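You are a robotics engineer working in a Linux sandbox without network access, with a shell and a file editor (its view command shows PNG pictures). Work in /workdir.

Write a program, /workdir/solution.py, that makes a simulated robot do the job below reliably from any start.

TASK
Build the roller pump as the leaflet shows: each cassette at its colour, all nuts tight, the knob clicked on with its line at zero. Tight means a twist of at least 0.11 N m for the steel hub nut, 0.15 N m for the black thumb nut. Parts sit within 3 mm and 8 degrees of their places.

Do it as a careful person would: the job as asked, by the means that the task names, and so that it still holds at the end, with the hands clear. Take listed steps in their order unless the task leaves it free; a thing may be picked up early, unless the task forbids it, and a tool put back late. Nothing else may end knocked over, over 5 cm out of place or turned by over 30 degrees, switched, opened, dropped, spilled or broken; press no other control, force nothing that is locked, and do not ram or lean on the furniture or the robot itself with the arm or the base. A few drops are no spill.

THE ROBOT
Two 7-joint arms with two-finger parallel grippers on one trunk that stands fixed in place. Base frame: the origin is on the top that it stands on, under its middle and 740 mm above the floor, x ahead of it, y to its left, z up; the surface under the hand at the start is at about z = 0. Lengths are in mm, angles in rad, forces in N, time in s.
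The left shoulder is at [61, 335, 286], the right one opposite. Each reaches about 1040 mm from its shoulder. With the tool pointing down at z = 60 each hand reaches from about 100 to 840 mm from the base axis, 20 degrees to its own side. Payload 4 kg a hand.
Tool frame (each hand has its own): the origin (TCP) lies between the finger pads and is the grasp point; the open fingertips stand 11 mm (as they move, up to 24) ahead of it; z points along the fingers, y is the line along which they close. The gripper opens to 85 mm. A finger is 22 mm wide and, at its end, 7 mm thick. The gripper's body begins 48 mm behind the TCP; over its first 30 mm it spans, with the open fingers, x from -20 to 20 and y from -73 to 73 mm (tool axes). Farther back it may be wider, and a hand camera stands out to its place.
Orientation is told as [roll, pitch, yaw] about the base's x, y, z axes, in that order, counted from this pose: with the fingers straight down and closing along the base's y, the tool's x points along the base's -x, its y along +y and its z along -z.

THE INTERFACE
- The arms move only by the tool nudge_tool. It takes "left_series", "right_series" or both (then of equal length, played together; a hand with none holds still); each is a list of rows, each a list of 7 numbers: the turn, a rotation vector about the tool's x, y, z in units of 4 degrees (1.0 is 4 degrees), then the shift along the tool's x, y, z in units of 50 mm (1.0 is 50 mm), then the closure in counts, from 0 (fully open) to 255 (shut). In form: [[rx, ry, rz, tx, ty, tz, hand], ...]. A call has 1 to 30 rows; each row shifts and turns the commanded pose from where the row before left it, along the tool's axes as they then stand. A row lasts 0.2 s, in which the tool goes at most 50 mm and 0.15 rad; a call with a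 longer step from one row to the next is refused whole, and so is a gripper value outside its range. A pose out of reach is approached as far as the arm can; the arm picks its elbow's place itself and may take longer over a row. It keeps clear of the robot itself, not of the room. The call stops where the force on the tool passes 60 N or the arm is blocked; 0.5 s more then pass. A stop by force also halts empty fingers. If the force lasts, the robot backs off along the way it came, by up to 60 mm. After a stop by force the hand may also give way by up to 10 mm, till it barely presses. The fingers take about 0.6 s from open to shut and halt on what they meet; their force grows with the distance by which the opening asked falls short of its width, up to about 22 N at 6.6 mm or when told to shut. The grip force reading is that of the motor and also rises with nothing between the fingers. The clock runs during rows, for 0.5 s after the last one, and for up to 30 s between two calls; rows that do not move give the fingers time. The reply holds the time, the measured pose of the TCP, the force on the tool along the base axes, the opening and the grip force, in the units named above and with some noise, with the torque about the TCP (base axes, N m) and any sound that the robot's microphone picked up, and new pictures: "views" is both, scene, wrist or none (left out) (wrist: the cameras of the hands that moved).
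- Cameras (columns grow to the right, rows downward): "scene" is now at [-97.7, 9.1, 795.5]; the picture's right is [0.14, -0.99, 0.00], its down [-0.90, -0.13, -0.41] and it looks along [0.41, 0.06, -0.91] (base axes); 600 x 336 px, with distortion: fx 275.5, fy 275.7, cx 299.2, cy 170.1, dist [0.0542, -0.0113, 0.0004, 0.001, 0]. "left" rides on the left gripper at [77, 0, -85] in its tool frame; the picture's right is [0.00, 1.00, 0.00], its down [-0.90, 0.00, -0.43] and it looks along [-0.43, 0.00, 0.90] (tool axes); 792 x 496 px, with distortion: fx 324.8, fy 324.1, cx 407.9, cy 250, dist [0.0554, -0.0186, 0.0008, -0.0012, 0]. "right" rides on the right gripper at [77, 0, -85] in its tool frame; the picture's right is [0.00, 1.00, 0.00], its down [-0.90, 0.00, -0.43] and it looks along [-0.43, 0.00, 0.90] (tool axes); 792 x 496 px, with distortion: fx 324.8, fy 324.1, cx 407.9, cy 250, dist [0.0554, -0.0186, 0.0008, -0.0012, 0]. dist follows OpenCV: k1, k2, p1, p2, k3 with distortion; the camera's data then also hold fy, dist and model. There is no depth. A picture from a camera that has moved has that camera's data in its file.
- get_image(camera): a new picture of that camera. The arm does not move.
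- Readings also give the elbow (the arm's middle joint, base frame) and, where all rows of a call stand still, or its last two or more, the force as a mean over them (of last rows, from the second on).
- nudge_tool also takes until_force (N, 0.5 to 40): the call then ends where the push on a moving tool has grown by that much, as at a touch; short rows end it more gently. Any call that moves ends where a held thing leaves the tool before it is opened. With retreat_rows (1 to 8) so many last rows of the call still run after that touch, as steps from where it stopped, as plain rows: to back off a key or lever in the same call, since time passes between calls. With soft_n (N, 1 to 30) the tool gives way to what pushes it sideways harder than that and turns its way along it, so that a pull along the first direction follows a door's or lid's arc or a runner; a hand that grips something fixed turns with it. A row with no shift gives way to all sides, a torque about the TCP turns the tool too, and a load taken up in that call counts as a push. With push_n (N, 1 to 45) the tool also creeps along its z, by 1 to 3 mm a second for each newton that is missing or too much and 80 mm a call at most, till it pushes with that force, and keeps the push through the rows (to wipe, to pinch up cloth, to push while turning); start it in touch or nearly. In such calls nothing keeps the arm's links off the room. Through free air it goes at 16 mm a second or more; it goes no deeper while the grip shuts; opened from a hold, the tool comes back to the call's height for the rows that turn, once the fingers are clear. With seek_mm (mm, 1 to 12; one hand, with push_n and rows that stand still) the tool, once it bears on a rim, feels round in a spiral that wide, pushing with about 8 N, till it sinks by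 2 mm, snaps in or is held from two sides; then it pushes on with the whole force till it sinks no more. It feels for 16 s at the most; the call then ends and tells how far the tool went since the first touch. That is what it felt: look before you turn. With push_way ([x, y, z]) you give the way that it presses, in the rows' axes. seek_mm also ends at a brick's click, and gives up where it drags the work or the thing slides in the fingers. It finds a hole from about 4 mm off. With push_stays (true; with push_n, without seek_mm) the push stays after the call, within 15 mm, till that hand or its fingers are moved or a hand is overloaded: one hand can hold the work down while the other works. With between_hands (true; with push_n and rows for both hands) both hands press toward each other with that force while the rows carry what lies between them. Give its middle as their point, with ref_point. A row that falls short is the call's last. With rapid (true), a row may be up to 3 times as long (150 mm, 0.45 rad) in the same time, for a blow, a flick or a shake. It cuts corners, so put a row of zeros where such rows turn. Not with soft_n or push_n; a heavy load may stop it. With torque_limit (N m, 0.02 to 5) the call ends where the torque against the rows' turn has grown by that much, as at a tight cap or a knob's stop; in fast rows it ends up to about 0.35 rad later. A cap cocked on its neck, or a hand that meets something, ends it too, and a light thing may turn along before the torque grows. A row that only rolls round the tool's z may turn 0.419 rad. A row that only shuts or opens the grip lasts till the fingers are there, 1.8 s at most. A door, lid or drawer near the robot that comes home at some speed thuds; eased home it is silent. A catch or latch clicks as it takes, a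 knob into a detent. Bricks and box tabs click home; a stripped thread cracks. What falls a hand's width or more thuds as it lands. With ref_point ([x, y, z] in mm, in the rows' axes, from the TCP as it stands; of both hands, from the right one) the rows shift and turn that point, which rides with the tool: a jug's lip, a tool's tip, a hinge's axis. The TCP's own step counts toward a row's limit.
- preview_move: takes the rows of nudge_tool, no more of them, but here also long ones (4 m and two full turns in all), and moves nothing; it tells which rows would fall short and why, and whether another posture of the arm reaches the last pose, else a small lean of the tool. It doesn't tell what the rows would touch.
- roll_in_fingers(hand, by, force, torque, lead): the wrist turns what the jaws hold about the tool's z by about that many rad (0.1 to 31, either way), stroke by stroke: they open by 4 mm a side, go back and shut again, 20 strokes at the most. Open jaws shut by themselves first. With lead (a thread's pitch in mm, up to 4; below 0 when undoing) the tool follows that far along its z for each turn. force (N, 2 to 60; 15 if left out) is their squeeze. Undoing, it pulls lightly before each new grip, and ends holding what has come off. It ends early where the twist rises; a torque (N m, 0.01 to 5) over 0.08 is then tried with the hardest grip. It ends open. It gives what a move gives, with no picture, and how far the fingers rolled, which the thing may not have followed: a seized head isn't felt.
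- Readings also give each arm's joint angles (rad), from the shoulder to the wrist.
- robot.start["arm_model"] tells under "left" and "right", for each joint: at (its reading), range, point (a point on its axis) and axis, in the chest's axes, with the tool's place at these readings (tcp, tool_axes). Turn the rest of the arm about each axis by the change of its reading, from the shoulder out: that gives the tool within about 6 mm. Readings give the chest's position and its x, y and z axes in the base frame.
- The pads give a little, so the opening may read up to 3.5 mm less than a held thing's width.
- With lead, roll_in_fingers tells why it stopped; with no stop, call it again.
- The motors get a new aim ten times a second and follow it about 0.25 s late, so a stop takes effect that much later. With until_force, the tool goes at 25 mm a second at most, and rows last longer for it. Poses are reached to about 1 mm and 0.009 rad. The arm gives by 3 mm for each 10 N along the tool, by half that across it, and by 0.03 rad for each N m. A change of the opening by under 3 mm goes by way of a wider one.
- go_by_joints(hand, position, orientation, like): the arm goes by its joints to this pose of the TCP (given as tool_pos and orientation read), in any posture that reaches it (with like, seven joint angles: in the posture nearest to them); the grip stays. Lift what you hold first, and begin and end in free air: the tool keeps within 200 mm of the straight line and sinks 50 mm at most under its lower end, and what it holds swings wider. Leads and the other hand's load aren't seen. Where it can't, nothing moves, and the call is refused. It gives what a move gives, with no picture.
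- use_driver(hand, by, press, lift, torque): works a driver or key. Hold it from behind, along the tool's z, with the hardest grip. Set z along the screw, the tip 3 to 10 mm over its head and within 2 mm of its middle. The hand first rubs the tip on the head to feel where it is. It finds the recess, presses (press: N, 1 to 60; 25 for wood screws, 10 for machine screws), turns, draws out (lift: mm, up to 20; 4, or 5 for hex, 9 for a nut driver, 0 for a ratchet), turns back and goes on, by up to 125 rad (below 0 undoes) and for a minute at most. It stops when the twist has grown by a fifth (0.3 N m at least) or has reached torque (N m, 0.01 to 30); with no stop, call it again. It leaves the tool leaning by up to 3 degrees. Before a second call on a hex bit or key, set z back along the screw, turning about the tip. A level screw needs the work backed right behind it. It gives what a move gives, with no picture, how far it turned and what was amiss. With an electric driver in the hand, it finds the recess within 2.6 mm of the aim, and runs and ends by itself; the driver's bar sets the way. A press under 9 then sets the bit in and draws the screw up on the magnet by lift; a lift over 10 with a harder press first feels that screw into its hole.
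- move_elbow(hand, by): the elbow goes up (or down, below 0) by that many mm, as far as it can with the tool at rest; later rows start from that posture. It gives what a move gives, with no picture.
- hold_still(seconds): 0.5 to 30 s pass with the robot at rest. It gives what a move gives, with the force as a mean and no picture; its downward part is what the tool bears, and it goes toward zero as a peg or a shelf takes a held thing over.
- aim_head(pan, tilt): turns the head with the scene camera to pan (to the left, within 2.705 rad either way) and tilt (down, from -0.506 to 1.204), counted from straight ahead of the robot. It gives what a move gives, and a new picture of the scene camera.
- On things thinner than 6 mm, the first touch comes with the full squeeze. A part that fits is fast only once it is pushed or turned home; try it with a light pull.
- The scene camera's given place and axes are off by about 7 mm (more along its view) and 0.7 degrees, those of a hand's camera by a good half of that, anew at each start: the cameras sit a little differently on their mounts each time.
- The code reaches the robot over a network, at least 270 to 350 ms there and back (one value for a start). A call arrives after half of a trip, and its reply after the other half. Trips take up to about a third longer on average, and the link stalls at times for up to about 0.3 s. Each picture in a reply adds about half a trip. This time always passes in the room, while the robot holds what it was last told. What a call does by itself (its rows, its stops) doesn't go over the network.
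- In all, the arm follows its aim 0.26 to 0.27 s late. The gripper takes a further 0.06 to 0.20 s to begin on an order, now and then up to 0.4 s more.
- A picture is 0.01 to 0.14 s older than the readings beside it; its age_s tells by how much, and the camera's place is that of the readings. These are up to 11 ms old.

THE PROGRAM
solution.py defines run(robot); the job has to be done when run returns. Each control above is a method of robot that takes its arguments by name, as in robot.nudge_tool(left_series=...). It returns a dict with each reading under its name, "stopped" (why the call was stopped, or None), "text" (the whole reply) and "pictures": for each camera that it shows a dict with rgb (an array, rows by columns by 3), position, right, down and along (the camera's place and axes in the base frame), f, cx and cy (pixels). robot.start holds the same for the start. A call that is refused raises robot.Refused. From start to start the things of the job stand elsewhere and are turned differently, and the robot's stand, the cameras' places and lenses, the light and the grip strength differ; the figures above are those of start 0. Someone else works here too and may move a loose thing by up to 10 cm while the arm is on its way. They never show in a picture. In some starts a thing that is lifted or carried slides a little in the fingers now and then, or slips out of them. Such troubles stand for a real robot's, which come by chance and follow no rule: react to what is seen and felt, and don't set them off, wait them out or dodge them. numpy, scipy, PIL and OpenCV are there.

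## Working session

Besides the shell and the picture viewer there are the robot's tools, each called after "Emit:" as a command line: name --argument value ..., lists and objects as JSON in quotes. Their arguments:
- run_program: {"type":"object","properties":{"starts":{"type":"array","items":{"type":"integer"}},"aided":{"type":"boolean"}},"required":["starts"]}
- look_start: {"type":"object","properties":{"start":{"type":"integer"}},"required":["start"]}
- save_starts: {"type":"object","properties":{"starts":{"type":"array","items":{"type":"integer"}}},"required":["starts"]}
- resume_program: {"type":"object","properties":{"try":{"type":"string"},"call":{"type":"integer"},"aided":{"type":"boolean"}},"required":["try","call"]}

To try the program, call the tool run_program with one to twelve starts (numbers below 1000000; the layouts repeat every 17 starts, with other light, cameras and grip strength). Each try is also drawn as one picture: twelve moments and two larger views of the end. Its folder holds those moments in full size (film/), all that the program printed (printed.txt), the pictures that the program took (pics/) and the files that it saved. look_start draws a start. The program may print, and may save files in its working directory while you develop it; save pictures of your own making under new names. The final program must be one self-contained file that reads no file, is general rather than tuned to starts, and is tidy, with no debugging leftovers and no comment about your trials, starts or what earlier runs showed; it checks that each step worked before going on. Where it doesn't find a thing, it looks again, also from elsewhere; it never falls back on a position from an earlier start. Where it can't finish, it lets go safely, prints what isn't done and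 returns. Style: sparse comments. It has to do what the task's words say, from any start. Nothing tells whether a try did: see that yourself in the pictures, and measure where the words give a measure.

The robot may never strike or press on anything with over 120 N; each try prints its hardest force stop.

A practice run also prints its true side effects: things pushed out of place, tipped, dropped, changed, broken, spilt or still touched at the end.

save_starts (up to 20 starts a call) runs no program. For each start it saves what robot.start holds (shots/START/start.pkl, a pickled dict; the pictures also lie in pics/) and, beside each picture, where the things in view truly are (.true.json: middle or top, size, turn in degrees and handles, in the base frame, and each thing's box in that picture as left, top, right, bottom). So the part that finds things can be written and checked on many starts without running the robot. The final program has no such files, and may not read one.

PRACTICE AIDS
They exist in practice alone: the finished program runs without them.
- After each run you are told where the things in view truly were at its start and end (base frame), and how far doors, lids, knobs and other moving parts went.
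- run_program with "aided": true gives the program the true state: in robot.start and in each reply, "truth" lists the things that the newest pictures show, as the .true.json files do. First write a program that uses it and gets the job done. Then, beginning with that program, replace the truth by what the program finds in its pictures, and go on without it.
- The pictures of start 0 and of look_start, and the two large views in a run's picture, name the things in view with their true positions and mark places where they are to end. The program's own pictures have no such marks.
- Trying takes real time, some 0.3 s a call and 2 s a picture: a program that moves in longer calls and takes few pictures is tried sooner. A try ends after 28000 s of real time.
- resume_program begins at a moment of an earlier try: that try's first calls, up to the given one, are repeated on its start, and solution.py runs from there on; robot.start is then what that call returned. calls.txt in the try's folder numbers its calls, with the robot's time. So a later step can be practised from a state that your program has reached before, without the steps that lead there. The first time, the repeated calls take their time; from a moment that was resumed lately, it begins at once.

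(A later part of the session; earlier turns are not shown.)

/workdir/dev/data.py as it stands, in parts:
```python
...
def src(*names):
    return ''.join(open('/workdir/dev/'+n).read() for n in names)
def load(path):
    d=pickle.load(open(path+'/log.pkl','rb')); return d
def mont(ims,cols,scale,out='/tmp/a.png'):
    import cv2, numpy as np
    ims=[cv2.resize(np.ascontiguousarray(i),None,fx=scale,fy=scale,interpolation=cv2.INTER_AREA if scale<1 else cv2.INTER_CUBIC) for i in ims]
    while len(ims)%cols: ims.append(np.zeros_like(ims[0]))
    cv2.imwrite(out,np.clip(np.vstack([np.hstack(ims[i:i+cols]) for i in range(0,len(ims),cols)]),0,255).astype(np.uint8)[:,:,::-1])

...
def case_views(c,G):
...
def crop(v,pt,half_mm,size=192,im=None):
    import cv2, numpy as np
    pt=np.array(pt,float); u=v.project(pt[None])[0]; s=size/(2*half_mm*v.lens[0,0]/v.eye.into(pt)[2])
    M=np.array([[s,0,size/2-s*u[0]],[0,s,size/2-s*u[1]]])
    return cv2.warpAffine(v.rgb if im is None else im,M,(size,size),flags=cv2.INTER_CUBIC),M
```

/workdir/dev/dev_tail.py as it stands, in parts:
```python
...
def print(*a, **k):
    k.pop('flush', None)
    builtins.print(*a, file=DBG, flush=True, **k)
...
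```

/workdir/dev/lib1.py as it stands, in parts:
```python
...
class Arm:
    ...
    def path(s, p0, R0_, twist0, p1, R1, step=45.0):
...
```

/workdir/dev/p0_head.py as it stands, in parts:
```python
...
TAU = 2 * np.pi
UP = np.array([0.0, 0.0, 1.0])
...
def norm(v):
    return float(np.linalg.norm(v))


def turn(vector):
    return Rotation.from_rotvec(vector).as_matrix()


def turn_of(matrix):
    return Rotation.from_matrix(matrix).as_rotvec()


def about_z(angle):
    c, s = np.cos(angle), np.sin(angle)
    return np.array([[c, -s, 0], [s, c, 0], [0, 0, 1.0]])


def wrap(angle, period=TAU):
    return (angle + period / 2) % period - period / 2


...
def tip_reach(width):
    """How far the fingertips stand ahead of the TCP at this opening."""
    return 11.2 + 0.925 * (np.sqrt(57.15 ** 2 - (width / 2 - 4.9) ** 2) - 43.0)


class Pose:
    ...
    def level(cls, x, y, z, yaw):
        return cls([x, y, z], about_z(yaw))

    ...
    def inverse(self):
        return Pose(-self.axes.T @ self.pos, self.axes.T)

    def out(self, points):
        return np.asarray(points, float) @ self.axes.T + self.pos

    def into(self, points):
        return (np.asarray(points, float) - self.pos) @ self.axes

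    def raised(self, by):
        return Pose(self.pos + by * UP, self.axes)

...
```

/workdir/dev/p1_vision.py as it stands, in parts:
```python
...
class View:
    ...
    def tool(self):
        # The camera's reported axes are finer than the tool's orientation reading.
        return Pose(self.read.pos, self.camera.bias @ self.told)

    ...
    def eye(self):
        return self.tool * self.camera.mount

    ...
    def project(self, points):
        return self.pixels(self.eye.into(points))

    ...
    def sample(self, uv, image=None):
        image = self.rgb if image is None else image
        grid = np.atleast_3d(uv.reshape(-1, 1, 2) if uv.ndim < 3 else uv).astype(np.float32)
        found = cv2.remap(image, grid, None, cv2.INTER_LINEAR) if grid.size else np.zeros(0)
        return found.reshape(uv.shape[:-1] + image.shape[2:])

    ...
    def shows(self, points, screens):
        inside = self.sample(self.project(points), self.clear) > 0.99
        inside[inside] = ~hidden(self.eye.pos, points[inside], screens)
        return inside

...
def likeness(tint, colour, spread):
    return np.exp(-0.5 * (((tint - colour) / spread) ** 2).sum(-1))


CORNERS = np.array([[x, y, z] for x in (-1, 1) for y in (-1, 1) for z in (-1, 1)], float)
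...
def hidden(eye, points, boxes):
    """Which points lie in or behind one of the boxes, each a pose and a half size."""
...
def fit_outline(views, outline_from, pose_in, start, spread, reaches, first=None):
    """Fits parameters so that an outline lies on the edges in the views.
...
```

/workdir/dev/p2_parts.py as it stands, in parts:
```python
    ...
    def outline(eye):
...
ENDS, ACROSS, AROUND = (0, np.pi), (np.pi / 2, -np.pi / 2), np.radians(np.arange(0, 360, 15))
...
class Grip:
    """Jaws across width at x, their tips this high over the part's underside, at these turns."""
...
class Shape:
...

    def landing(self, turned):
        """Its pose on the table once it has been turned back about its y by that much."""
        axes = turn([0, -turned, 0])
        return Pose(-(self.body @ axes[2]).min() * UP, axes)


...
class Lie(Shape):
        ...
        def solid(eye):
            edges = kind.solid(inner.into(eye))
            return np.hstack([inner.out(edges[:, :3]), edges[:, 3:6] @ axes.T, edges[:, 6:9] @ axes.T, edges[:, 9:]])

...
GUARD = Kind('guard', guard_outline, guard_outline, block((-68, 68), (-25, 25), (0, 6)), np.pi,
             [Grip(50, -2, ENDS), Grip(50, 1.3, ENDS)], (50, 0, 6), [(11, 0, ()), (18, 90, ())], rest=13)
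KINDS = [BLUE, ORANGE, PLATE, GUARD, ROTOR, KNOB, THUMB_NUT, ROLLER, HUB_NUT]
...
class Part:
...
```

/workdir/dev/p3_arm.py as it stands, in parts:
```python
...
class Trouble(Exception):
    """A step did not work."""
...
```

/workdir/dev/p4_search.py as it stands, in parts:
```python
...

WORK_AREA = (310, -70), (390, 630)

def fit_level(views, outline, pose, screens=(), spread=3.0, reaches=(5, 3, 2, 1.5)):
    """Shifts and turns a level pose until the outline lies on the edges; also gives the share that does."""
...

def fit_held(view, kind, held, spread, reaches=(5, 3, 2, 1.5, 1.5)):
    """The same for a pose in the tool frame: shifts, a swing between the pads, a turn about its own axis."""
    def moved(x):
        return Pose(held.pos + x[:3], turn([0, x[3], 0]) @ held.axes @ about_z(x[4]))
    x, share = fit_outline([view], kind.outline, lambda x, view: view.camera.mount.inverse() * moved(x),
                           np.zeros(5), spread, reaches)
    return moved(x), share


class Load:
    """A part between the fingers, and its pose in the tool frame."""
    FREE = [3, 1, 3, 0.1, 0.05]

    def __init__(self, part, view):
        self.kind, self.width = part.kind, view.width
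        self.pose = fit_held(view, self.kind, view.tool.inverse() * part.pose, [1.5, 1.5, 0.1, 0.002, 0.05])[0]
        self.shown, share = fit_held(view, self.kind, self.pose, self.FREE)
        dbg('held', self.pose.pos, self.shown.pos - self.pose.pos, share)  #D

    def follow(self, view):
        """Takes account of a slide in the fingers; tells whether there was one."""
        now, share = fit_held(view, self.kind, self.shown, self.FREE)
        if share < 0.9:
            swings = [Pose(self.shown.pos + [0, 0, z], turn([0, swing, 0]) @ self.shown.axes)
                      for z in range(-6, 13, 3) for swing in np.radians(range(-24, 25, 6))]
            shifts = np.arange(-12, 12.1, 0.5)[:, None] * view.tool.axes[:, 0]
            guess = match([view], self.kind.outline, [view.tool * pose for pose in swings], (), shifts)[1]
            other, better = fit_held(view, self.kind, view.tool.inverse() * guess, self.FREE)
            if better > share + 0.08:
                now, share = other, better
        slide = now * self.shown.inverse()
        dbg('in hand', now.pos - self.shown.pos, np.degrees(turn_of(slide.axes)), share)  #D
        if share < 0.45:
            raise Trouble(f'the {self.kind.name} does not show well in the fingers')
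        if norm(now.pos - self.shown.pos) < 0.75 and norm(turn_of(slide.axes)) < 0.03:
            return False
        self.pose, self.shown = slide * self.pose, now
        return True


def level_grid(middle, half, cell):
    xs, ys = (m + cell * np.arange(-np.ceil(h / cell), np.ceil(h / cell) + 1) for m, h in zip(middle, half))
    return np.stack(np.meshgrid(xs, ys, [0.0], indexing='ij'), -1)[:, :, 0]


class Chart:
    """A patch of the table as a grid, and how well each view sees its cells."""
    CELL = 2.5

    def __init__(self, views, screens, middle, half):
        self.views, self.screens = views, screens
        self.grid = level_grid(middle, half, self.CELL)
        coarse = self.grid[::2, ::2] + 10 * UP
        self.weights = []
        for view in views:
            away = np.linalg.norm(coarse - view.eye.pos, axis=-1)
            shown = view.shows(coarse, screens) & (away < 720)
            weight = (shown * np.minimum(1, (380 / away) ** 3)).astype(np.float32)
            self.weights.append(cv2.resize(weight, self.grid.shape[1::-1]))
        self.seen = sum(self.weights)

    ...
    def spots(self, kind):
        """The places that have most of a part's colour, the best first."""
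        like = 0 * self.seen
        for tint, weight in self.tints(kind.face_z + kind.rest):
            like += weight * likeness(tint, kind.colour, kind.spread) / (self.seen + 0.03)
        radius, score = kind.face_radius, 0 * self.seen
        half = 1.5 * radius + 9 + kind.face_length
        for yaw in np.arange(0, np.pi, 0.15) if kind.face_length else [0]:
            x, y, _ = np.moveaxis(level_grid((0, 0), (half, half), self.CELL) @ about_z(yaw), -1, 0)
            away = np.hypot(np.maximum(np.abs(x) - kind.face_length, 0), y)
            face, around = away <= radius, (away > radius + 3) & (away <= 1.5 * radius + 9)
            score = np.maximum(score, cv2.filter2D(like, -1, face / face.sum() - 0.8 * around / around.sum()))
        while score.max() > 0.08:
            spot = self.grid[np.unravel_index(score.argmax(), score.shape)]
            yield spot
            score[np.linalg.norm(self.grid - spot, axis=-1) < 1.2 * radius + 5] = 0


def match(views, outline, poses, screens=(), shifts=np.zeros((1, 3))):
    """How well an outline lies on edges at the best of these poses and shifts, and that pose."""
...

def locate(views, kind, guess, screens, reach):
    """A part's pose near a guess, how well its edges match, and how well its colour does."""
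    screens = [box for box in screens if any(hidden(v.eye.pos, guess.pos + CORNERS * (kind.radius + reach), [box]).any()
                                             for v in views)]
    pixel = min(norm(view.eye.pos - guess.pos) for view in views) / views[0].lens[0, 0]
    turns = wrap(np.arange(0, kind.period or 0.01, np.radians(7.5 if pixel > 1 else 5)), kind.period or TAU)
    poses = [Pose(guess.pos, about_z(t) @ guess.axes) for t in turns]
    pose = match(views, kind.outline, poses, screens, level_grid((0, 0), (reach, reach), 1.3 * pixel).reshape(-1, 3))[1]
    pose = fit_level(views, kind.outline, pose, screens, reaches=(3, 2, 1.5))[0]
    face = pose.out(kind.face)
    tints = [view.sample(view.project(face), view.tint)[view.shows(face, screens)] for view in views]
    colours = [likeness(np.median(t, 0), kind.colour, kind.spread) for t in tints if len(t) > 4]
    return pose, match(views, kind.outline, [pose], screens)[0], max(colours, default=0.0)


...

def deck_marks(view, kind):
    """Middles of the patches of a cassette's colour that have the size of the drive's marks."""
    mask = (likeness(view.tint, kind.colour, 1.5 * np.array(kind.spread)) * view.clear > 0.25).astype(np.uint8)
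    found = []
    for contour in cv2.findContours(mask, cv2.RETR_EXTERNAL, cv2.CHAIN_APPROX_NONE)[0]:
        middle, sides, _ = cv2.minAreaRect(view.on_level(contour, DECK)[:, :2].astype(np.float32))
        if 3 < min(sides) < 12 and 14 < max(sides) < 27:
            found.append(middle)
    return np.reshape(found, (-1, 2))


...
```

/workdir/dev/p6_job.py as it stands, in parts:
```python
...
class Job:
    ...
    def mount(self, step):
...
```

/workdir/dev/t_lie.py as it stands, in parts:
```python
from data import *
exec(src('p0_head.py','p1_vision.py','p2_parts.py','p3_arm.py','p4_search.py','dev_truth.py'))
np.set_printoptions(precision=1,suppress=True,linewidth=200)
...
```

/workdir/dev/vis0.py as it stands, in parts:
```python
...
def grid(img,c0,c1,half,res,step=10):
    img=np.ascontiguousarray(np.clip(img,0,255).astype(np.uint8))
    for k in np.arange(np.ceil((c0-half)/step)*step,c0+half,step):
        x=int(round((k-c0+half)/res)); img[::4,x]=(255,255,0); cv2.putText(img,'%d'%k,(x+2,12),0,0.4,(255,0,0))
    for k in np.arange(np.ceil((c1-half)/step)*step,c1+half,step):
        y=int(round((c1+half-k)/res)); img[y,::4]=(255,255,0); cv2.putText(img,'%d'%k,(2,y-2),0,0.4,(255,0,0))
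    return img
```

```bash
cd /workdir/runs && ls && for d in 010_start*; do echo $d; grep -n -i -E "trouble|left the|slip|thud" $d/printed.txt | cut -c1-220 | head -12; done
```

```text
002_start3
003_start0
004_start0
005_start13
005_start6
006_start0
007_start1
007_start10
007_start12
007_start13
007_start14
007_start16
007_start2
007_start4
007_start6
007_start7
007_start8
007_start9
008_start0
009_start0
010_start103
010_start104
010_start105
010_start106
010_start108
010_start109
010_start110
010_start111
010_start112
010_start114
010_start115
010_start116
011_start0
011_start1
011_start10
011_start12
011_start13
011_start14
011_start2
011_start4
011_start6
011_start7
011_start8
011_start9
012_start0
010_start103
113:   <205 nudge_tool> heard: thud | stopped in row 8 (left hand): the held thing left the tool; the commanded pose is now the measured one
114:Trouble: the left hand was stopped: stopped in row 8 (left hand): the held thing left the tool; the commanded pose is now the measured one
137:   <244 nudge_tool> stopped in row 2 (left hand): the held thing left the tool; the commanded pose is now the measured one
138:Trouble: the left hand was stopped: stopped in row 2 (left hand): the held thing left the tool; the commanded pose is now the measured one
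159:   <286 nudge_tool> heard: thud | stopped in row 11 (left hand): the held thing left the tool; the commanded pose is now the measured one
160:Trouble: the left hand was stopped: stopped in row 11 (left hand): the held thing left the tool; the commanded pose is now the measured one
010_start104
97:Trouble: the right hand fell short of its aim
100:Trouble: the right hand fell short of its aim
112:   <168 nudge_tool> heard: thud
010_start105
68:   <118 nudge_tool> heard: thud | stopped in row 8 (right hand): the held thing left the tool; the commanded pose is now the measured one
69:Trouble: the right hand was stopped: stopped in row 8 (right hand): the held thing left the tool; the commanded pose is now the measured one
652:Trouble: no roller is in sight
941:Trouble: no roller is in sight
1227:Trouble: no roller is in sight
1514:Trouble: no roller is in sight
1802:Trouble: no roller is in sight
2086:Trouble: no roller is in sight
2374:Trouble: no roller is in sight
2660:Trouble: no roller is in sight
2681:    raise Trouble(f'no {next(iter(seats)).name} is in sight')
2682:<run_path>.Trouble: no roller is in sight
010_start106
010_start108
26:Trouble: the rotor is not where it was
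010_start109
32:   <42 nudge_tool> stopped in row 8 (right hand): the held thing left the tool; the commanded pose is now the measured one
33:Trouble: the right hand was stopped: stopped in row 8 (right hand): the held thing left the tool; the commanded pose is now the measured one
148:Trouble: the plate does not go on
155:Trouble: the plate has been moved
010_start110
89:Trouble: the roller is not where it was
010_start111
129:Trouble: the right hand fell short of its aim
132:Trouble: the right hand fell short of its aim
147:   <232 nudge_tool> heard: thud
010_start112
170:   <298 nudge_tool> stopped in row 9 (right hand): the held thing left the tool; the commanded pose is now the measured one
171:Trouble: the right hand was stopped: stopped in row 9 (right hand): the held thing left the tool; the commanded pose is now the measured one
200:Trouble: the guard is not where it was
472:Trouble: the left hand was stopped: stopped in row 10 (left hand): the arm was blocked (upper arm on something outside); the commanded pose is now the measured one
473:Trouble: no guard is in sight
493:Trouble: the left hand was stopped: stopped in row 3 (left hand): the arm was blocked (upper arm on something outside); the commanded pose is now the measured one
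495:Trouble: the left hand was stopped: stopped in row 2 (left hand): the arm was blocked (upper arm on something outside); the commanded pose is now the measured one
774:Trouble: no guard is in sight
1101:Trouble: no guard is in sight
1432:Trouble: no guard is in sight
1765:Trouble: no guard is in sight
1801:Trouble: the left hand was stopped: stopped in row 12 (left hand): the arm was blocked (upper arm on something outside); the commanded pose is now the measured one
010_start114
68:Trouble: the roller is not where it was
010_start115
86:   <158 nudge_tool> heard: thud | stopped in row 11 (right hand): the held thing left the tool; the commanded pose is now the measured one
87:Trouble: the right hand was stopped: stopped in row 11 (right hand): the held thing left the tool; the commanded pose is now the measured one
341:Trouble: no roller is in sight
626:Trouble: no roller is in sight
909:Trouble: no roller is in sight
1197:Trouble: no roller is in sight
1484:Trouble: no roller is in sight
1767:Trouble: no roller is in sight
2054:Trouble: no roller is in sight
2075:    raise Trouble(f'no {next(iter(seats)).name} is in sight')
2076:<run_path>.Trouble: no roller is in sight
2096:    raise Trouble(f'no {next(iter(seats)).name} is in sight')
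010_start116
28:Trouble: the rotor is not where it was
```

```bash
cd /workdir/dev && cat > /tmp/t.py <<'E'
import sys; sys.path.insert(0,'/workdir/dev')
from data import *
exec(src('p0_head.py','p1_vision.py','p2_parts.py'))
cases=pickle.load(open('/workdir/dev/cases.pkl','rb'))
ims=[]
for i in (7,41,51,127,102,101):
    c=cases[i]; vs=case_views(c,globals())
    for v in vs[1:]:
        ims.append(crop(v,c['truth']['centre'],90 if c['kind']=='guard' else 50,320)[0])
mont(ims,4,1)
E
python /tmp/t.py
```

```text
(no output)
```

View /tmp/a.png

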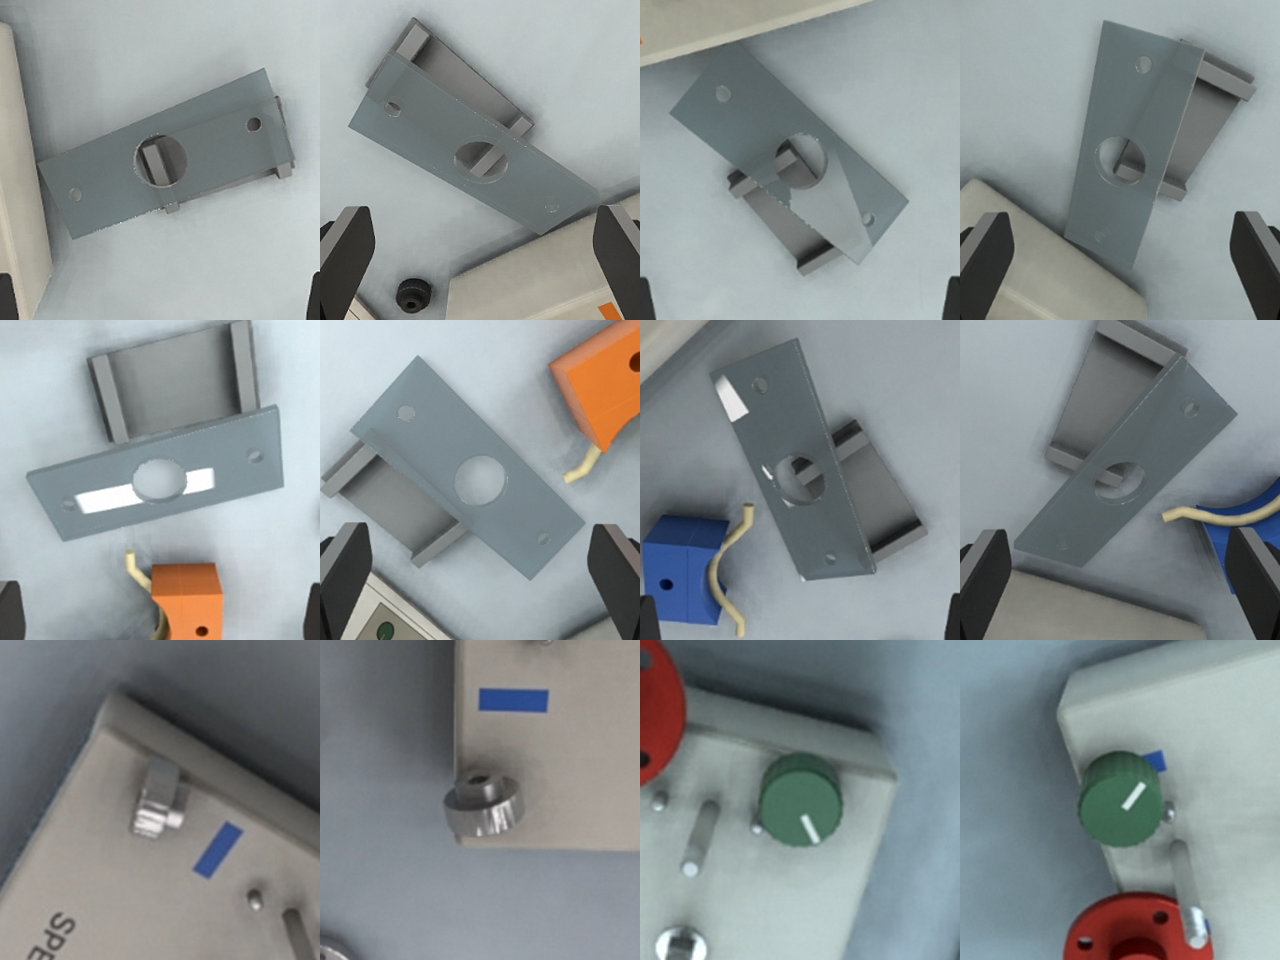

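```bash
cd /workdir/dev && python - <<'E'
s=open('p2_parts.py').read()
s=s.replace('''    def landing(self, turned):
        """Its pose on the table once it has been turned back about its y by that much."""
        axes = turn([0, -turned, 0])
        return Pose(-(self.body @ axes[2]).min() * UP, axes)
''','''    def landing(self, turned, about=(0, -1, 0)):
        """Its pose on the table once it has been turned by that much about a level axis."""
        axes = turn(np.multiply(turned, about))
        return Pose(-(self.body @ axes[2]).min() * UP, axes)
''')
s=s.replace('''             [Grip(50, -2, ENDS), Grip(50, 1.3, ENDS)], (50, 0, 6), [(11, 0, ()), (18, 90, ())], rest=13)''',
'''             [Grip(50, -2, ENDS), *(Grip(50, 1.3, ENDS, x) for x in (0, -20, 20, -40, 40, -55, 55))], (50, 0, 6), [], rest=13)''')
open('p2_parts.py','w').write(s)

s=open('p4_search.py').read()
a=s.index('WORK_AREA'); b=s.index('def fit_held')
s=s[:a]+'''def fit_level(views, outline, pose, screens=(), spread=3.0, reaches=(5, 3, 2, 1.5), loose=0.001):
    """Shifts and turns a pose until the outline lies on the edges; also gives the share that does.

    Its height and tilt change only as far as loose allows.
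    """
    def moved(x):
        return Pose(pose.pos + x[:3], turn(x[3:]) @ pose.axes)

    def unscreened(eye):
        edges = outline(eye)
        return edges[~hidden(pose.out(eye), pose.out(edges[:, :3]), screens)]

    x, share = fit_outline(views, unscreened, lambda x, view: view.eye.inverse() * moved(x), np.zeros(6),
                           [spread, spread, loose, loose / 40, loose / 40, spread / 30], reaches)
    return moved(x), share


'''+s[b:]
a=s.index('def fit_held'); b=s.index('def level_grid')
s=s[:a]+'''class Load:
    """A part between the fingers, and its pose in the tool frame."""

    def __init__(self, part, view):
        self.kind, self.width = part.kind, view.width
        self.pad = np.array([0, 0, tip_reach(view.width) - 7])
        self.pose = self.fit(view, view.tool.inverse() * part.pose, [1.5, 1.5, 0.1, 0.002, 0.05])[0]
        self.shown, share = self.refit(view, self.pose)
        dbg('held', self.pose.pos, self.shown.pos - self.pose.pos, np.degrees(turn_of(self.shown.axes @ self.pose.axes.T)), share)  #D
        if share > 0.7 and self.apart(self.shown, self.pose) > 2:
            self.pose = self.shown

    def shifted(self, pose, x):
        """After shifts, a swing between the pads and a turn about the part's own axis."""
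        swing = turn([0, x[3], 0])
        return Pose(self.pad + x[:3] + swing @ (pose.pos - self.pad), swing @ pose.axes @ about_z(x[4]))

    def fit(self, view, pose, spread, first=None):
        x, share = fit_outline([view], self.kind.outline, lambda x, _: view.camera.mount.inverse() * self.shifted(pose, x),
                               np.zeros(5), spread, (5, 3, 2, 1.5, 1.5), first)
        return self.shifted(pose, x), share

    def refit(self, view, pose):
        spread = [0.5, 0.5, 3, 0.1, 0.05]
        best = self.fit(view, pose, spread)
        for first in np.vstack([sign * np.diag([0, 0, 3, 0.1, 0.2])[2:] for sign in (1, -1, 2, -2)]):
            if best[1] < 0.9:
                other = self.fit(view, pose, spread, first)
                best = other if other[1] > best[1] + 0.08 else best
        return best

    @staticmethod
    def apart(one, two):
        return max(norm(one.pos - two.pos) / 0.75, norm(turn_of(one.axes @ two.axes.T)) / 0.03)

    def follow(self, view):
        """Takes account of a slide in the fingers; tells whether there was one."""
        now, share = self.refit(view, self.shown)
        dbg('in hand', now.pos - self.shown.pos, np.degrees(turn_of(now.axes @ self.shown.axes.T)), share)  #D
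        if share < 0.45:
            raise Trouble(f'the {self.kind.name} does not show well in the fingers')
        if self.apart(now, self.shown) < 1:
            return False
        self.pose, self.shown = now * self.shown.inverse() * self.pose, now
        return True


'''+s[b:]
s=s.replace('''    """A patch of the table as a grid, and how well each view sees its cells."""
    CELL = 2.5

    def __init__(self, views, screens, middle, half):
        self.views, self.screens = views, screens
        self.grid = level_grid(middle, half, self.CELL)
''','''    """The table and what stands on it as a grid, and how well each view sees its cells."""
    CELL = 2.5

    def __init__(self, views, screens, middle, floor=None):
        self.views, self.screens = views, screens
        self.grid = level_grid((320, middle), (400, 700), self.CELL)
        if floor:
            self.grid[..., 2] = floor(self.grid)
''')
s=s.replace('''            score[np.linalg.norm(self.grid - spot, axis=-1) < 1.2 * radius + 5] = 0
''','''            score[np.linalg.norm((self.grid - spot)[..., :2], axis=-1) < 1.2 * radius + 5] = 0

    def best_views(self, kind, spot):
        worth = [view.shows(spot + kind.top, self.screens).mean() ** 2 / norm(view.eye.pos - spot) for view in self.views]
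        return [self.views[i] for i in np.argsort(worth)[::-1][:3] if worth[i] > 0.4 * max(worth)]
''')
a=s.index('def locate'); b=s.index('def deck_marks')
s=s[:a]+'''def in_the_way(screens, views, spot, reach):
    return [box for box in screens if any(hidden(v.eye.pos, spot + CORNERS * reach, [box]).any() for v in views)]


def pixel_size(views, spot):
    return min(norm(view.eye.pos - spot) for view in views) / views[0].lens[0, 0]


def colour_match(views, shape, pose, screens):
    face = pose.out(shape.face)
    tints = [view.sample(view.project(face), view.tint)[view.shows(face, screens)] for view in views]
    return max((likeness(np.median(t, 0), shape.upright.colour, shape.upright.spread) for t in tints if len(t) > 4), default=0.0)


def locate(views, shape, guess, screens, reach):
    """A part's pose near a guess, how well its edges match, and how well its colour does."""
    screens, pixel = in_the_way(screens, views, guess.pos, shape.radius + reach), pixel_size(views, guess.pos)
    turns = wrap(np.arange(0, shape.period or 0.01, np.radians(7.5 if pixel > 1 else 5)), shape.period or TAU)
    poses = [Pose(guess.pos, about_z(t) @ guess.axes) for t in turns]
    pose = match(views, shape.outline, poses, screens, level_grid((0, 0), (reach, reach), 1.3 * pixel).reshape(-1, 3))[1]
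    pose = fit_level(views, shape.outline, pose, screens, reaches=(3, 2, 1.5))[0]
    return pose, match(views, shape.outline, [pose], screens)[0], colour_match(views, shape, pose, screens)


def search(chart, kind, count):
    """Poses of the upright parts of a kind that show at the best spots of their colour."""
    for spot in islice(chart.spots(kind), count):
        guess = Pose(spot + kind.rest * UP)
        views = chart.best_views(kind, guess.pos)
        if views:
            pose, edges, colour = locate(views, kind, guess, chart.screens, 0.6 * kind.face_radius)
            if edges > kind.sure and colour > 0.3:
                yield pose


def identify(views, kind, spot, screens, reach):
    """A part that may have tipped over near a spot, and how well its edges match."""
    screens, pixel = in_the_way(screens, views, spot, kind.radius + reach), pixel_size(views, spot)
    shifts = level_grid((0, 0), (reach, reach), 1.3 * pixel).reshape(-1, 3)
    step = min(np.radians(15), max(np.radians(4), 2.5 * pixel / kind.radius))
    fits = []
    for lie in kind.lies:
        poses = [Pose.level(*spot + kind.rest / 2 * UP, yaw) for yaw in np.arange(0, lie.period or 0.01, step)]
        pose = match(views, lie.solid, poses, screens, shifts)[1]
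        if kind.rest:
            leanings = [Pose(kind.rest * UP), *(kind.landing(0.3, about_z(a)[0]) for a in np.arange(8) * TAU / 8)]
            fits += [(lie, fit_level(views, lie.solid, pose.raised(-kind.rest / 2) * leaning, screens, 8, (14, 10, 7, 5, 3, 2, 1.5), 6)[0])
                     for leaning in [Pose([0, 0, 0]), *leanings]]
        else:
            fits.append((lie, fit_level(views, lie.solid, pose, screens, reaches=(3, 2, 1.5))[0]))
    scores = [match(views, lie.solid, [pose], screens)[0] for lie, pose in fits]
    best = np.argmax([(score - min(0.25, 0.6 * max(scores))) * sum(len(lie.solid(pose.into(view.eye.pos))) for view in views)
                      for score, (lie, pose) in zip(scores, fits)])
    return Part(*fits[best]), scores[best]


'''+s[b:]
open('p4_search.py','w').write(s)
E
cat > t_id.py <<'E'
from data import *
exec(src('p0_head.py','p1_vision.py','p2_parts.py','p3_arm.py','p4_search.py','dev_truth.py'))
np.set_printoptions(precision=1,suppress=True,linewidth=200)
def dbg(*a): pass
import time
BY={k.name:k for k in KINDS}
cases=pickle.load(open('cases.pkl','rb'))
ims=[]
for i,c in enumerate(cases):
    if c['kind']!='guard': continue
    vs=case_views(c,globals()); t=c['truth']; t0=time.time()
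    for views in (vs[:1],vs[1:]):
      if not views: continue
      for off in ((3,-2),(-8,6)):
        spot=np.array([t['centre'][0]+off[0],t['centre'][1]+off[1],0.]); t0=time.time()
        p,e=identify(views,GUARD,spot,[],14)
        print(i,len(views),t['tilt'],'%.2f'%e,p.pose.out([0,0,3])-t['centre'],np.degrees(np.arccos(p.pose.axes[2,2])).round(1),'low %.1f'%p.pose.out(GUARD.body)[:,2].min(),'%.1fs'%(time.time()-t0))
    v=views[-1] if views else vs[0]; im,M=crop(v,t['centre'],90,320); im=np.ascontiguousarray(im.clip(0,255).astype(np.uint8))
    for u in v.project(p.pose.out(p.kind.solid(p.pose.into(v.eye.pos))[::2,:3])): im[tuple(np.clip(np.round(M@[*u,1]),0,319).astype(int)[::-1])]=(255,255,0)
    ims.append(im)
mont(ims,4,1)
E
python t_id.py
```

```text
7 1 14 0.55 [-0.7  0.6 -5.3] 13.2 low -2.1 1.0s
7 1 14 0.55 [-0.7  0.5 -5.1] 13.4 low -1.9 0.9s
7 2 14 0.57 [-0.3  0.   0.1] 15.3 low -0.6 2.8s
7 2 14 0.57 [-0.3  0.   0.1] 15.3 low -0.7 3.1s
41 1 22 0.51 [-0.2 -0.3  0.1] 21.0 low -0.3 1.0s
41 1 22 0.51 [-0.2 -0.3  0.1] 21.1 low -0.4 1.1s
41 2 22 0.55 [-0.5 -0.3  0.3] 23.0 low -0.2 3.1s
41 2 22 0.55 [-0.5 -0.3  0.3] 23.1 low -0.2 2.8s
51 1 16 0.61 [ 0.1  0.5 -0.6] 16.7 low -0.8 1.1s
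51 1 16 0.61 [ 0.1  0.5 -0.6] 16.7 low -0.8 1.1s
51 2 16 0.61 [ 0.3  0.3 -0.3] 17.2 low -0.6 2.3s
51 2 16 0.61 [ 0.3  0.3 -0.3] 17.2 low -0.6 2.2s
75 1 0 0.57 [-0.1  0.2 -0.7] 1.6 low 10.9 0.9s
75 1 0 0.57 [-0.1  0.2 -0.7] 1.6 low 10.9 0.9s
75 2 0 0.57 [0.5 0.1 0. ] 0.9 low 12.6 2.3s
75 2 0 0.57 [0.5 0.1 0. ] 0.9 low 12.6 2.2s
86 1 0 0.59 [-0.5 -0.1 -0.9] 1.1 low 11.4 1.2s
86 1 0 0.59 [-0.5 -0.1 -0.9] 1.1 low 11.4 0.9s
86 2 0 0.61 [-0.  -0.3 -0.6] 0.3 low 12.1 3.0s
86 2 0 0.61 [-0.  -0.3 -0.6] 0.4 low 12.1 3.1s
95 1 0 0.53 [-0.7 -0.1 -1.5] 1.3 low 10.0 1.3s
95 1 0 0.53 [-0.7 -0.1 -1.5] 1.3 low 10.0 1.3s
95 2 0 0.50 [-0.1  0.1 -0.2] 0.2 low 12.5 3.6s
95 2 0 0.51 [-0.2  0.1  0.1] 2.2 low 12.1 2.8s
107 1 0 0.65 [ 0.6  0.2 -0.3] 0.2 low 12.6 0.9s
107 1 0 0.65 [ 0.6  0.2 -0.3] 0.2 low 12.6 0.8s
107 2 0 0.58 [ 0.2  0.2 -0.6] 1.8 low 11.3 2.6s
107 2 0 0.58 [ 0.2  0.3 -0.6] 1.8 low 11.3 3.2s
118 1 0 0.57 [-0.3 -0.1 -0.7] 0.8 low 11.5 1.2s
118 1 0 0.57 [-0.3 -0.1 -0.7] 0.8 low 11.5 0.8s
118 2 0 0.56 [-0.4 -0.1 -0.6] 0.8 low 12.0 2.7s
118 2 0 0.56 [-0.4 -0.1 -0.6] 0.8 low 12.0 2.2s
127 1 20 0.60 [-0.3 -0.2 -2.1] 19.9 low -2.4 1.2s
127 1 20 0.60 [-0.5 -0.4 -2.6] 19.8 low -3.2 1.2s
127 2 20 0.58 [ 0.1  0.7 -0. ] 20.6 low -0.7 2.6s
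127 2 20 0.58 [ 0.1  0.7 -0. ] 20.6 low -0.7 2.1s
```

```bash
cd /workdir/runs && grep -h "\] drive" 010_start*/printed.txt | awk '{print $NF}' | sort -n | awk '{a[NR]=$1} END{print NR, a[1],a[2],a[3],a[5],a[10],a[int(NR/2)]}'; grep -h -A1 "\] knob" 010_start*/printed.txt | grep -v "^--" | cut -c1-150; echo; grep -h -E "felt|started|rolled|roll_in" 009_start0/printed.txt | tail -32 | cut -c1-330; echo; sed -n 140,160p 010_start109/printed.txt | cut -c1-260
```

```text
140 0.63 0.64 0.65 0.66 0.70 0.95
[431 824] knob True  snap
[432 825] seated [-0.23 -0.34  0.  ] 0.99 0.69
[422 864] knob True  snap
[423 865] seated [ 0.13 -0.28  0.  ] 0.08 0.69
[402 802] knob True  snap
[403 803] seated [ 0.45 -0.18  0.  ] -1.46 0.59
[396 814] knob True  snap
[397 815] seated [ 0.27 -0.08  0.  ] 1.69 0.70
[481 999] knob True  snap
[482 1000] seated [ 0.43 -0.22  0.  ] 1.05 0.56
[388 811] knob True  snap
[389 812] seated [ 0.26 -0.05  0.  ] -0.54 0.57
[411 852] knob True  snap
[412 853] seated [-0.35 -0.02  0.  ] 0.82 0.68
[421 869] knob True  snap
[422 870] seated [0.14 0.21 0.  ] 1.63 0.61
[417 869] knob True  snap
[418 870] seated [ 0.21 -0.06  0.  ] -0.07 0.57

[162 294] felt True [ 0.13 -0.49  0.1 ] [0.2 0.5 1.4]
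[184 333] felt True [0.4  0.17 0.11] [-0.1  0.7  0.9]
[206 366] felt True [-0.15  0.1   5.99] [ 0.   0.2 -0.1]
[208 370] started [0.35 0.1  5.49] [-0.8  0.5  4.3]
   <209 roll_in_fingers> fingers rolled: 12.497 | strokes: 6
[209 429] rolled [-0.35 -0.4   2.49] [ 0.1  -0.03  0.18] 37.90
   <211 roll_in_fingers> fingers rolled: 12.497 | strokes: 6
[211 490] rolled [ 0.55 -0.1   0.49] [-0.12  0.13  0.02] 37.40
   <213 roll_in_fingers> fingers rolled: 9.041 | strokes: 6 | stopped: the twist at the wrist rose to the torque asked for
[213 545] rolled [-0.05 -0.7  -1.21] [-0.18  0.08 -0.21] 37.40
[236 585] felt True [-0.06 -0.7  -0.09] [0.1 0.8 1.1]
[260 628] felt True [ 0.69  0.35 37.47] [-1.   0.  -0.5]
[286 694] felt True [-0.28  0.42 -0.48] [0.4 0.2 1.1]
[308 730] felt True [-0.11 -0.3   4.69] [-0.2  0.9 -0.3]
[310 734] started [ 0.09 -0.6   4.19] [ 1.7 -4.4  3.8]
   <311 roll_in_fingers> fingers rolled: 12.497 | strokes: 6
[311 794] rolled [ 0.49 -0.4   1.99] [-0.09 -0.12  0.04] 38.00
   <313 roll_in_fingers> fingers rolled: 12.497 | strokes: 6
[313 855] rolled [-0.41  0.1  -1.11] [-0.08  0.32  0.06] 37.70
   <315 roll_in_fingers> fingers rolled: 9.495 | strokes: 6 | stopped: the twist at the wrist rose to the torque asked for
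[315 911] rolled [ 0.09  0.2  -2.41] [ 0.   -0.01  0.3 ] 37.40
[336 943] felt True [-0.23 -0.53  4.7 ] [-0.4  0.1  0.2]
[338 948] started [-0.13 -0.63  4.2 ] [-2.4 -1.3  4. ]
   <339 roll_in_fingers> fingers rolled: 12.497 | strokes: 6
[339 1008] rolled [ 0.07 -0.73  1.  ] [-0.1   0.    0.13] 37.70
   <341 roll_in_fingers> fingers rolled: 12.497 | strokes: 6
[341 1069] rolled [-0.23 -0.43 -1.1 ] [ 0.01 -0.02 -0.09] 37.70
   <343 roll_in_fingers> fingers rolled: 9.477 | strokes: 6 | stopped: the twist at the wrist rose to the torque asked for
[343 1127] rolled [-0.23 -0.43 -2.6 ] [-0.01  0.13 -0.2 ] 37.70
[367 1166] felt True [-0.02 -0.21 -0.12] [-0.4 -1.2 -3. ]

[238 495] in hand [-0.13 -0.03 -0.6 ] [-0.03  0.63  0.96] 0.68
   <240 nudge_tool> stopped in row 4 (left hand): the force on the tool changed by as much as was asked; the commanded pose now lies on the row's line, as far along as the tool got
[240 500] felt [-0.04  0.01  3.71] [-0.2 -0.4  0.4]
[241 502] pushed {} [ 0.26 -0.19  3.51] [-1.58  1.89  8.07]
   <242 nudge_tool> the left tool went since the first touch: [0.2, 1.9, 0.6] | stopped in row 2 (left hand): it sank and bears again, or is held from two sides; the commanded pose is now the measured one
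[242 519] pushed {'seek_mm': 3} [0.16 1.51 4.11] [-1.89  0.29  7.42]
   <243 nudge_tool> the left tool went since the first touch: [-1.0, -0.3, -0.1]
[243 536] pushed {'seek_mm': 3} [-0.64  1.11  3.71] [-0.51 -0.52  7.3 ]
Trouble: the plate does not go on
[244 538]   at left [338.9  -0.1 160.7] [-1.81 -1.32] 20.10 [-0.5  0.3 -0.7]
[249 545] in hand [-0.2  -0.05 -0.58] [ 0.05  0.01 -1.61] 0.73
   <251 nudge_tool> stopped in row 7 (left hand): the force on the tool changed by as much as was asked; the commanded pose now lies on the row's line, as far along as the tool got
[251 550] set down [175.     0.32   0.  ] [-0.4   0.91 -1.09] [-0.7 -0.2 -0.1]
[254 552] plan plate [174.61   1.23   0.  ] left 13.23 77.46
[256 558] sight [-0.48  0.1   0.  ] 15.23 0.81 0.80
Trouble: the plate has been moved
[256 558]   at left [174.9   1.3 137.6] [ 0.05 -0.3 ] 34.90 [0.16 0.08 0.03]
[260 562] plan plate [174.13   1.33   0.  ] left 13.25 152.16
[262 568] sight [ 0.27 -0.24  0.  ] -0.15 0.80 0.57
[264 571] close [-0.22  0.18  0.  ] 0.17 0.74
[268 576] shut 21.30 [ 0.45 -0.37 -0.69] [-0.35 -0.27  0.15]
```

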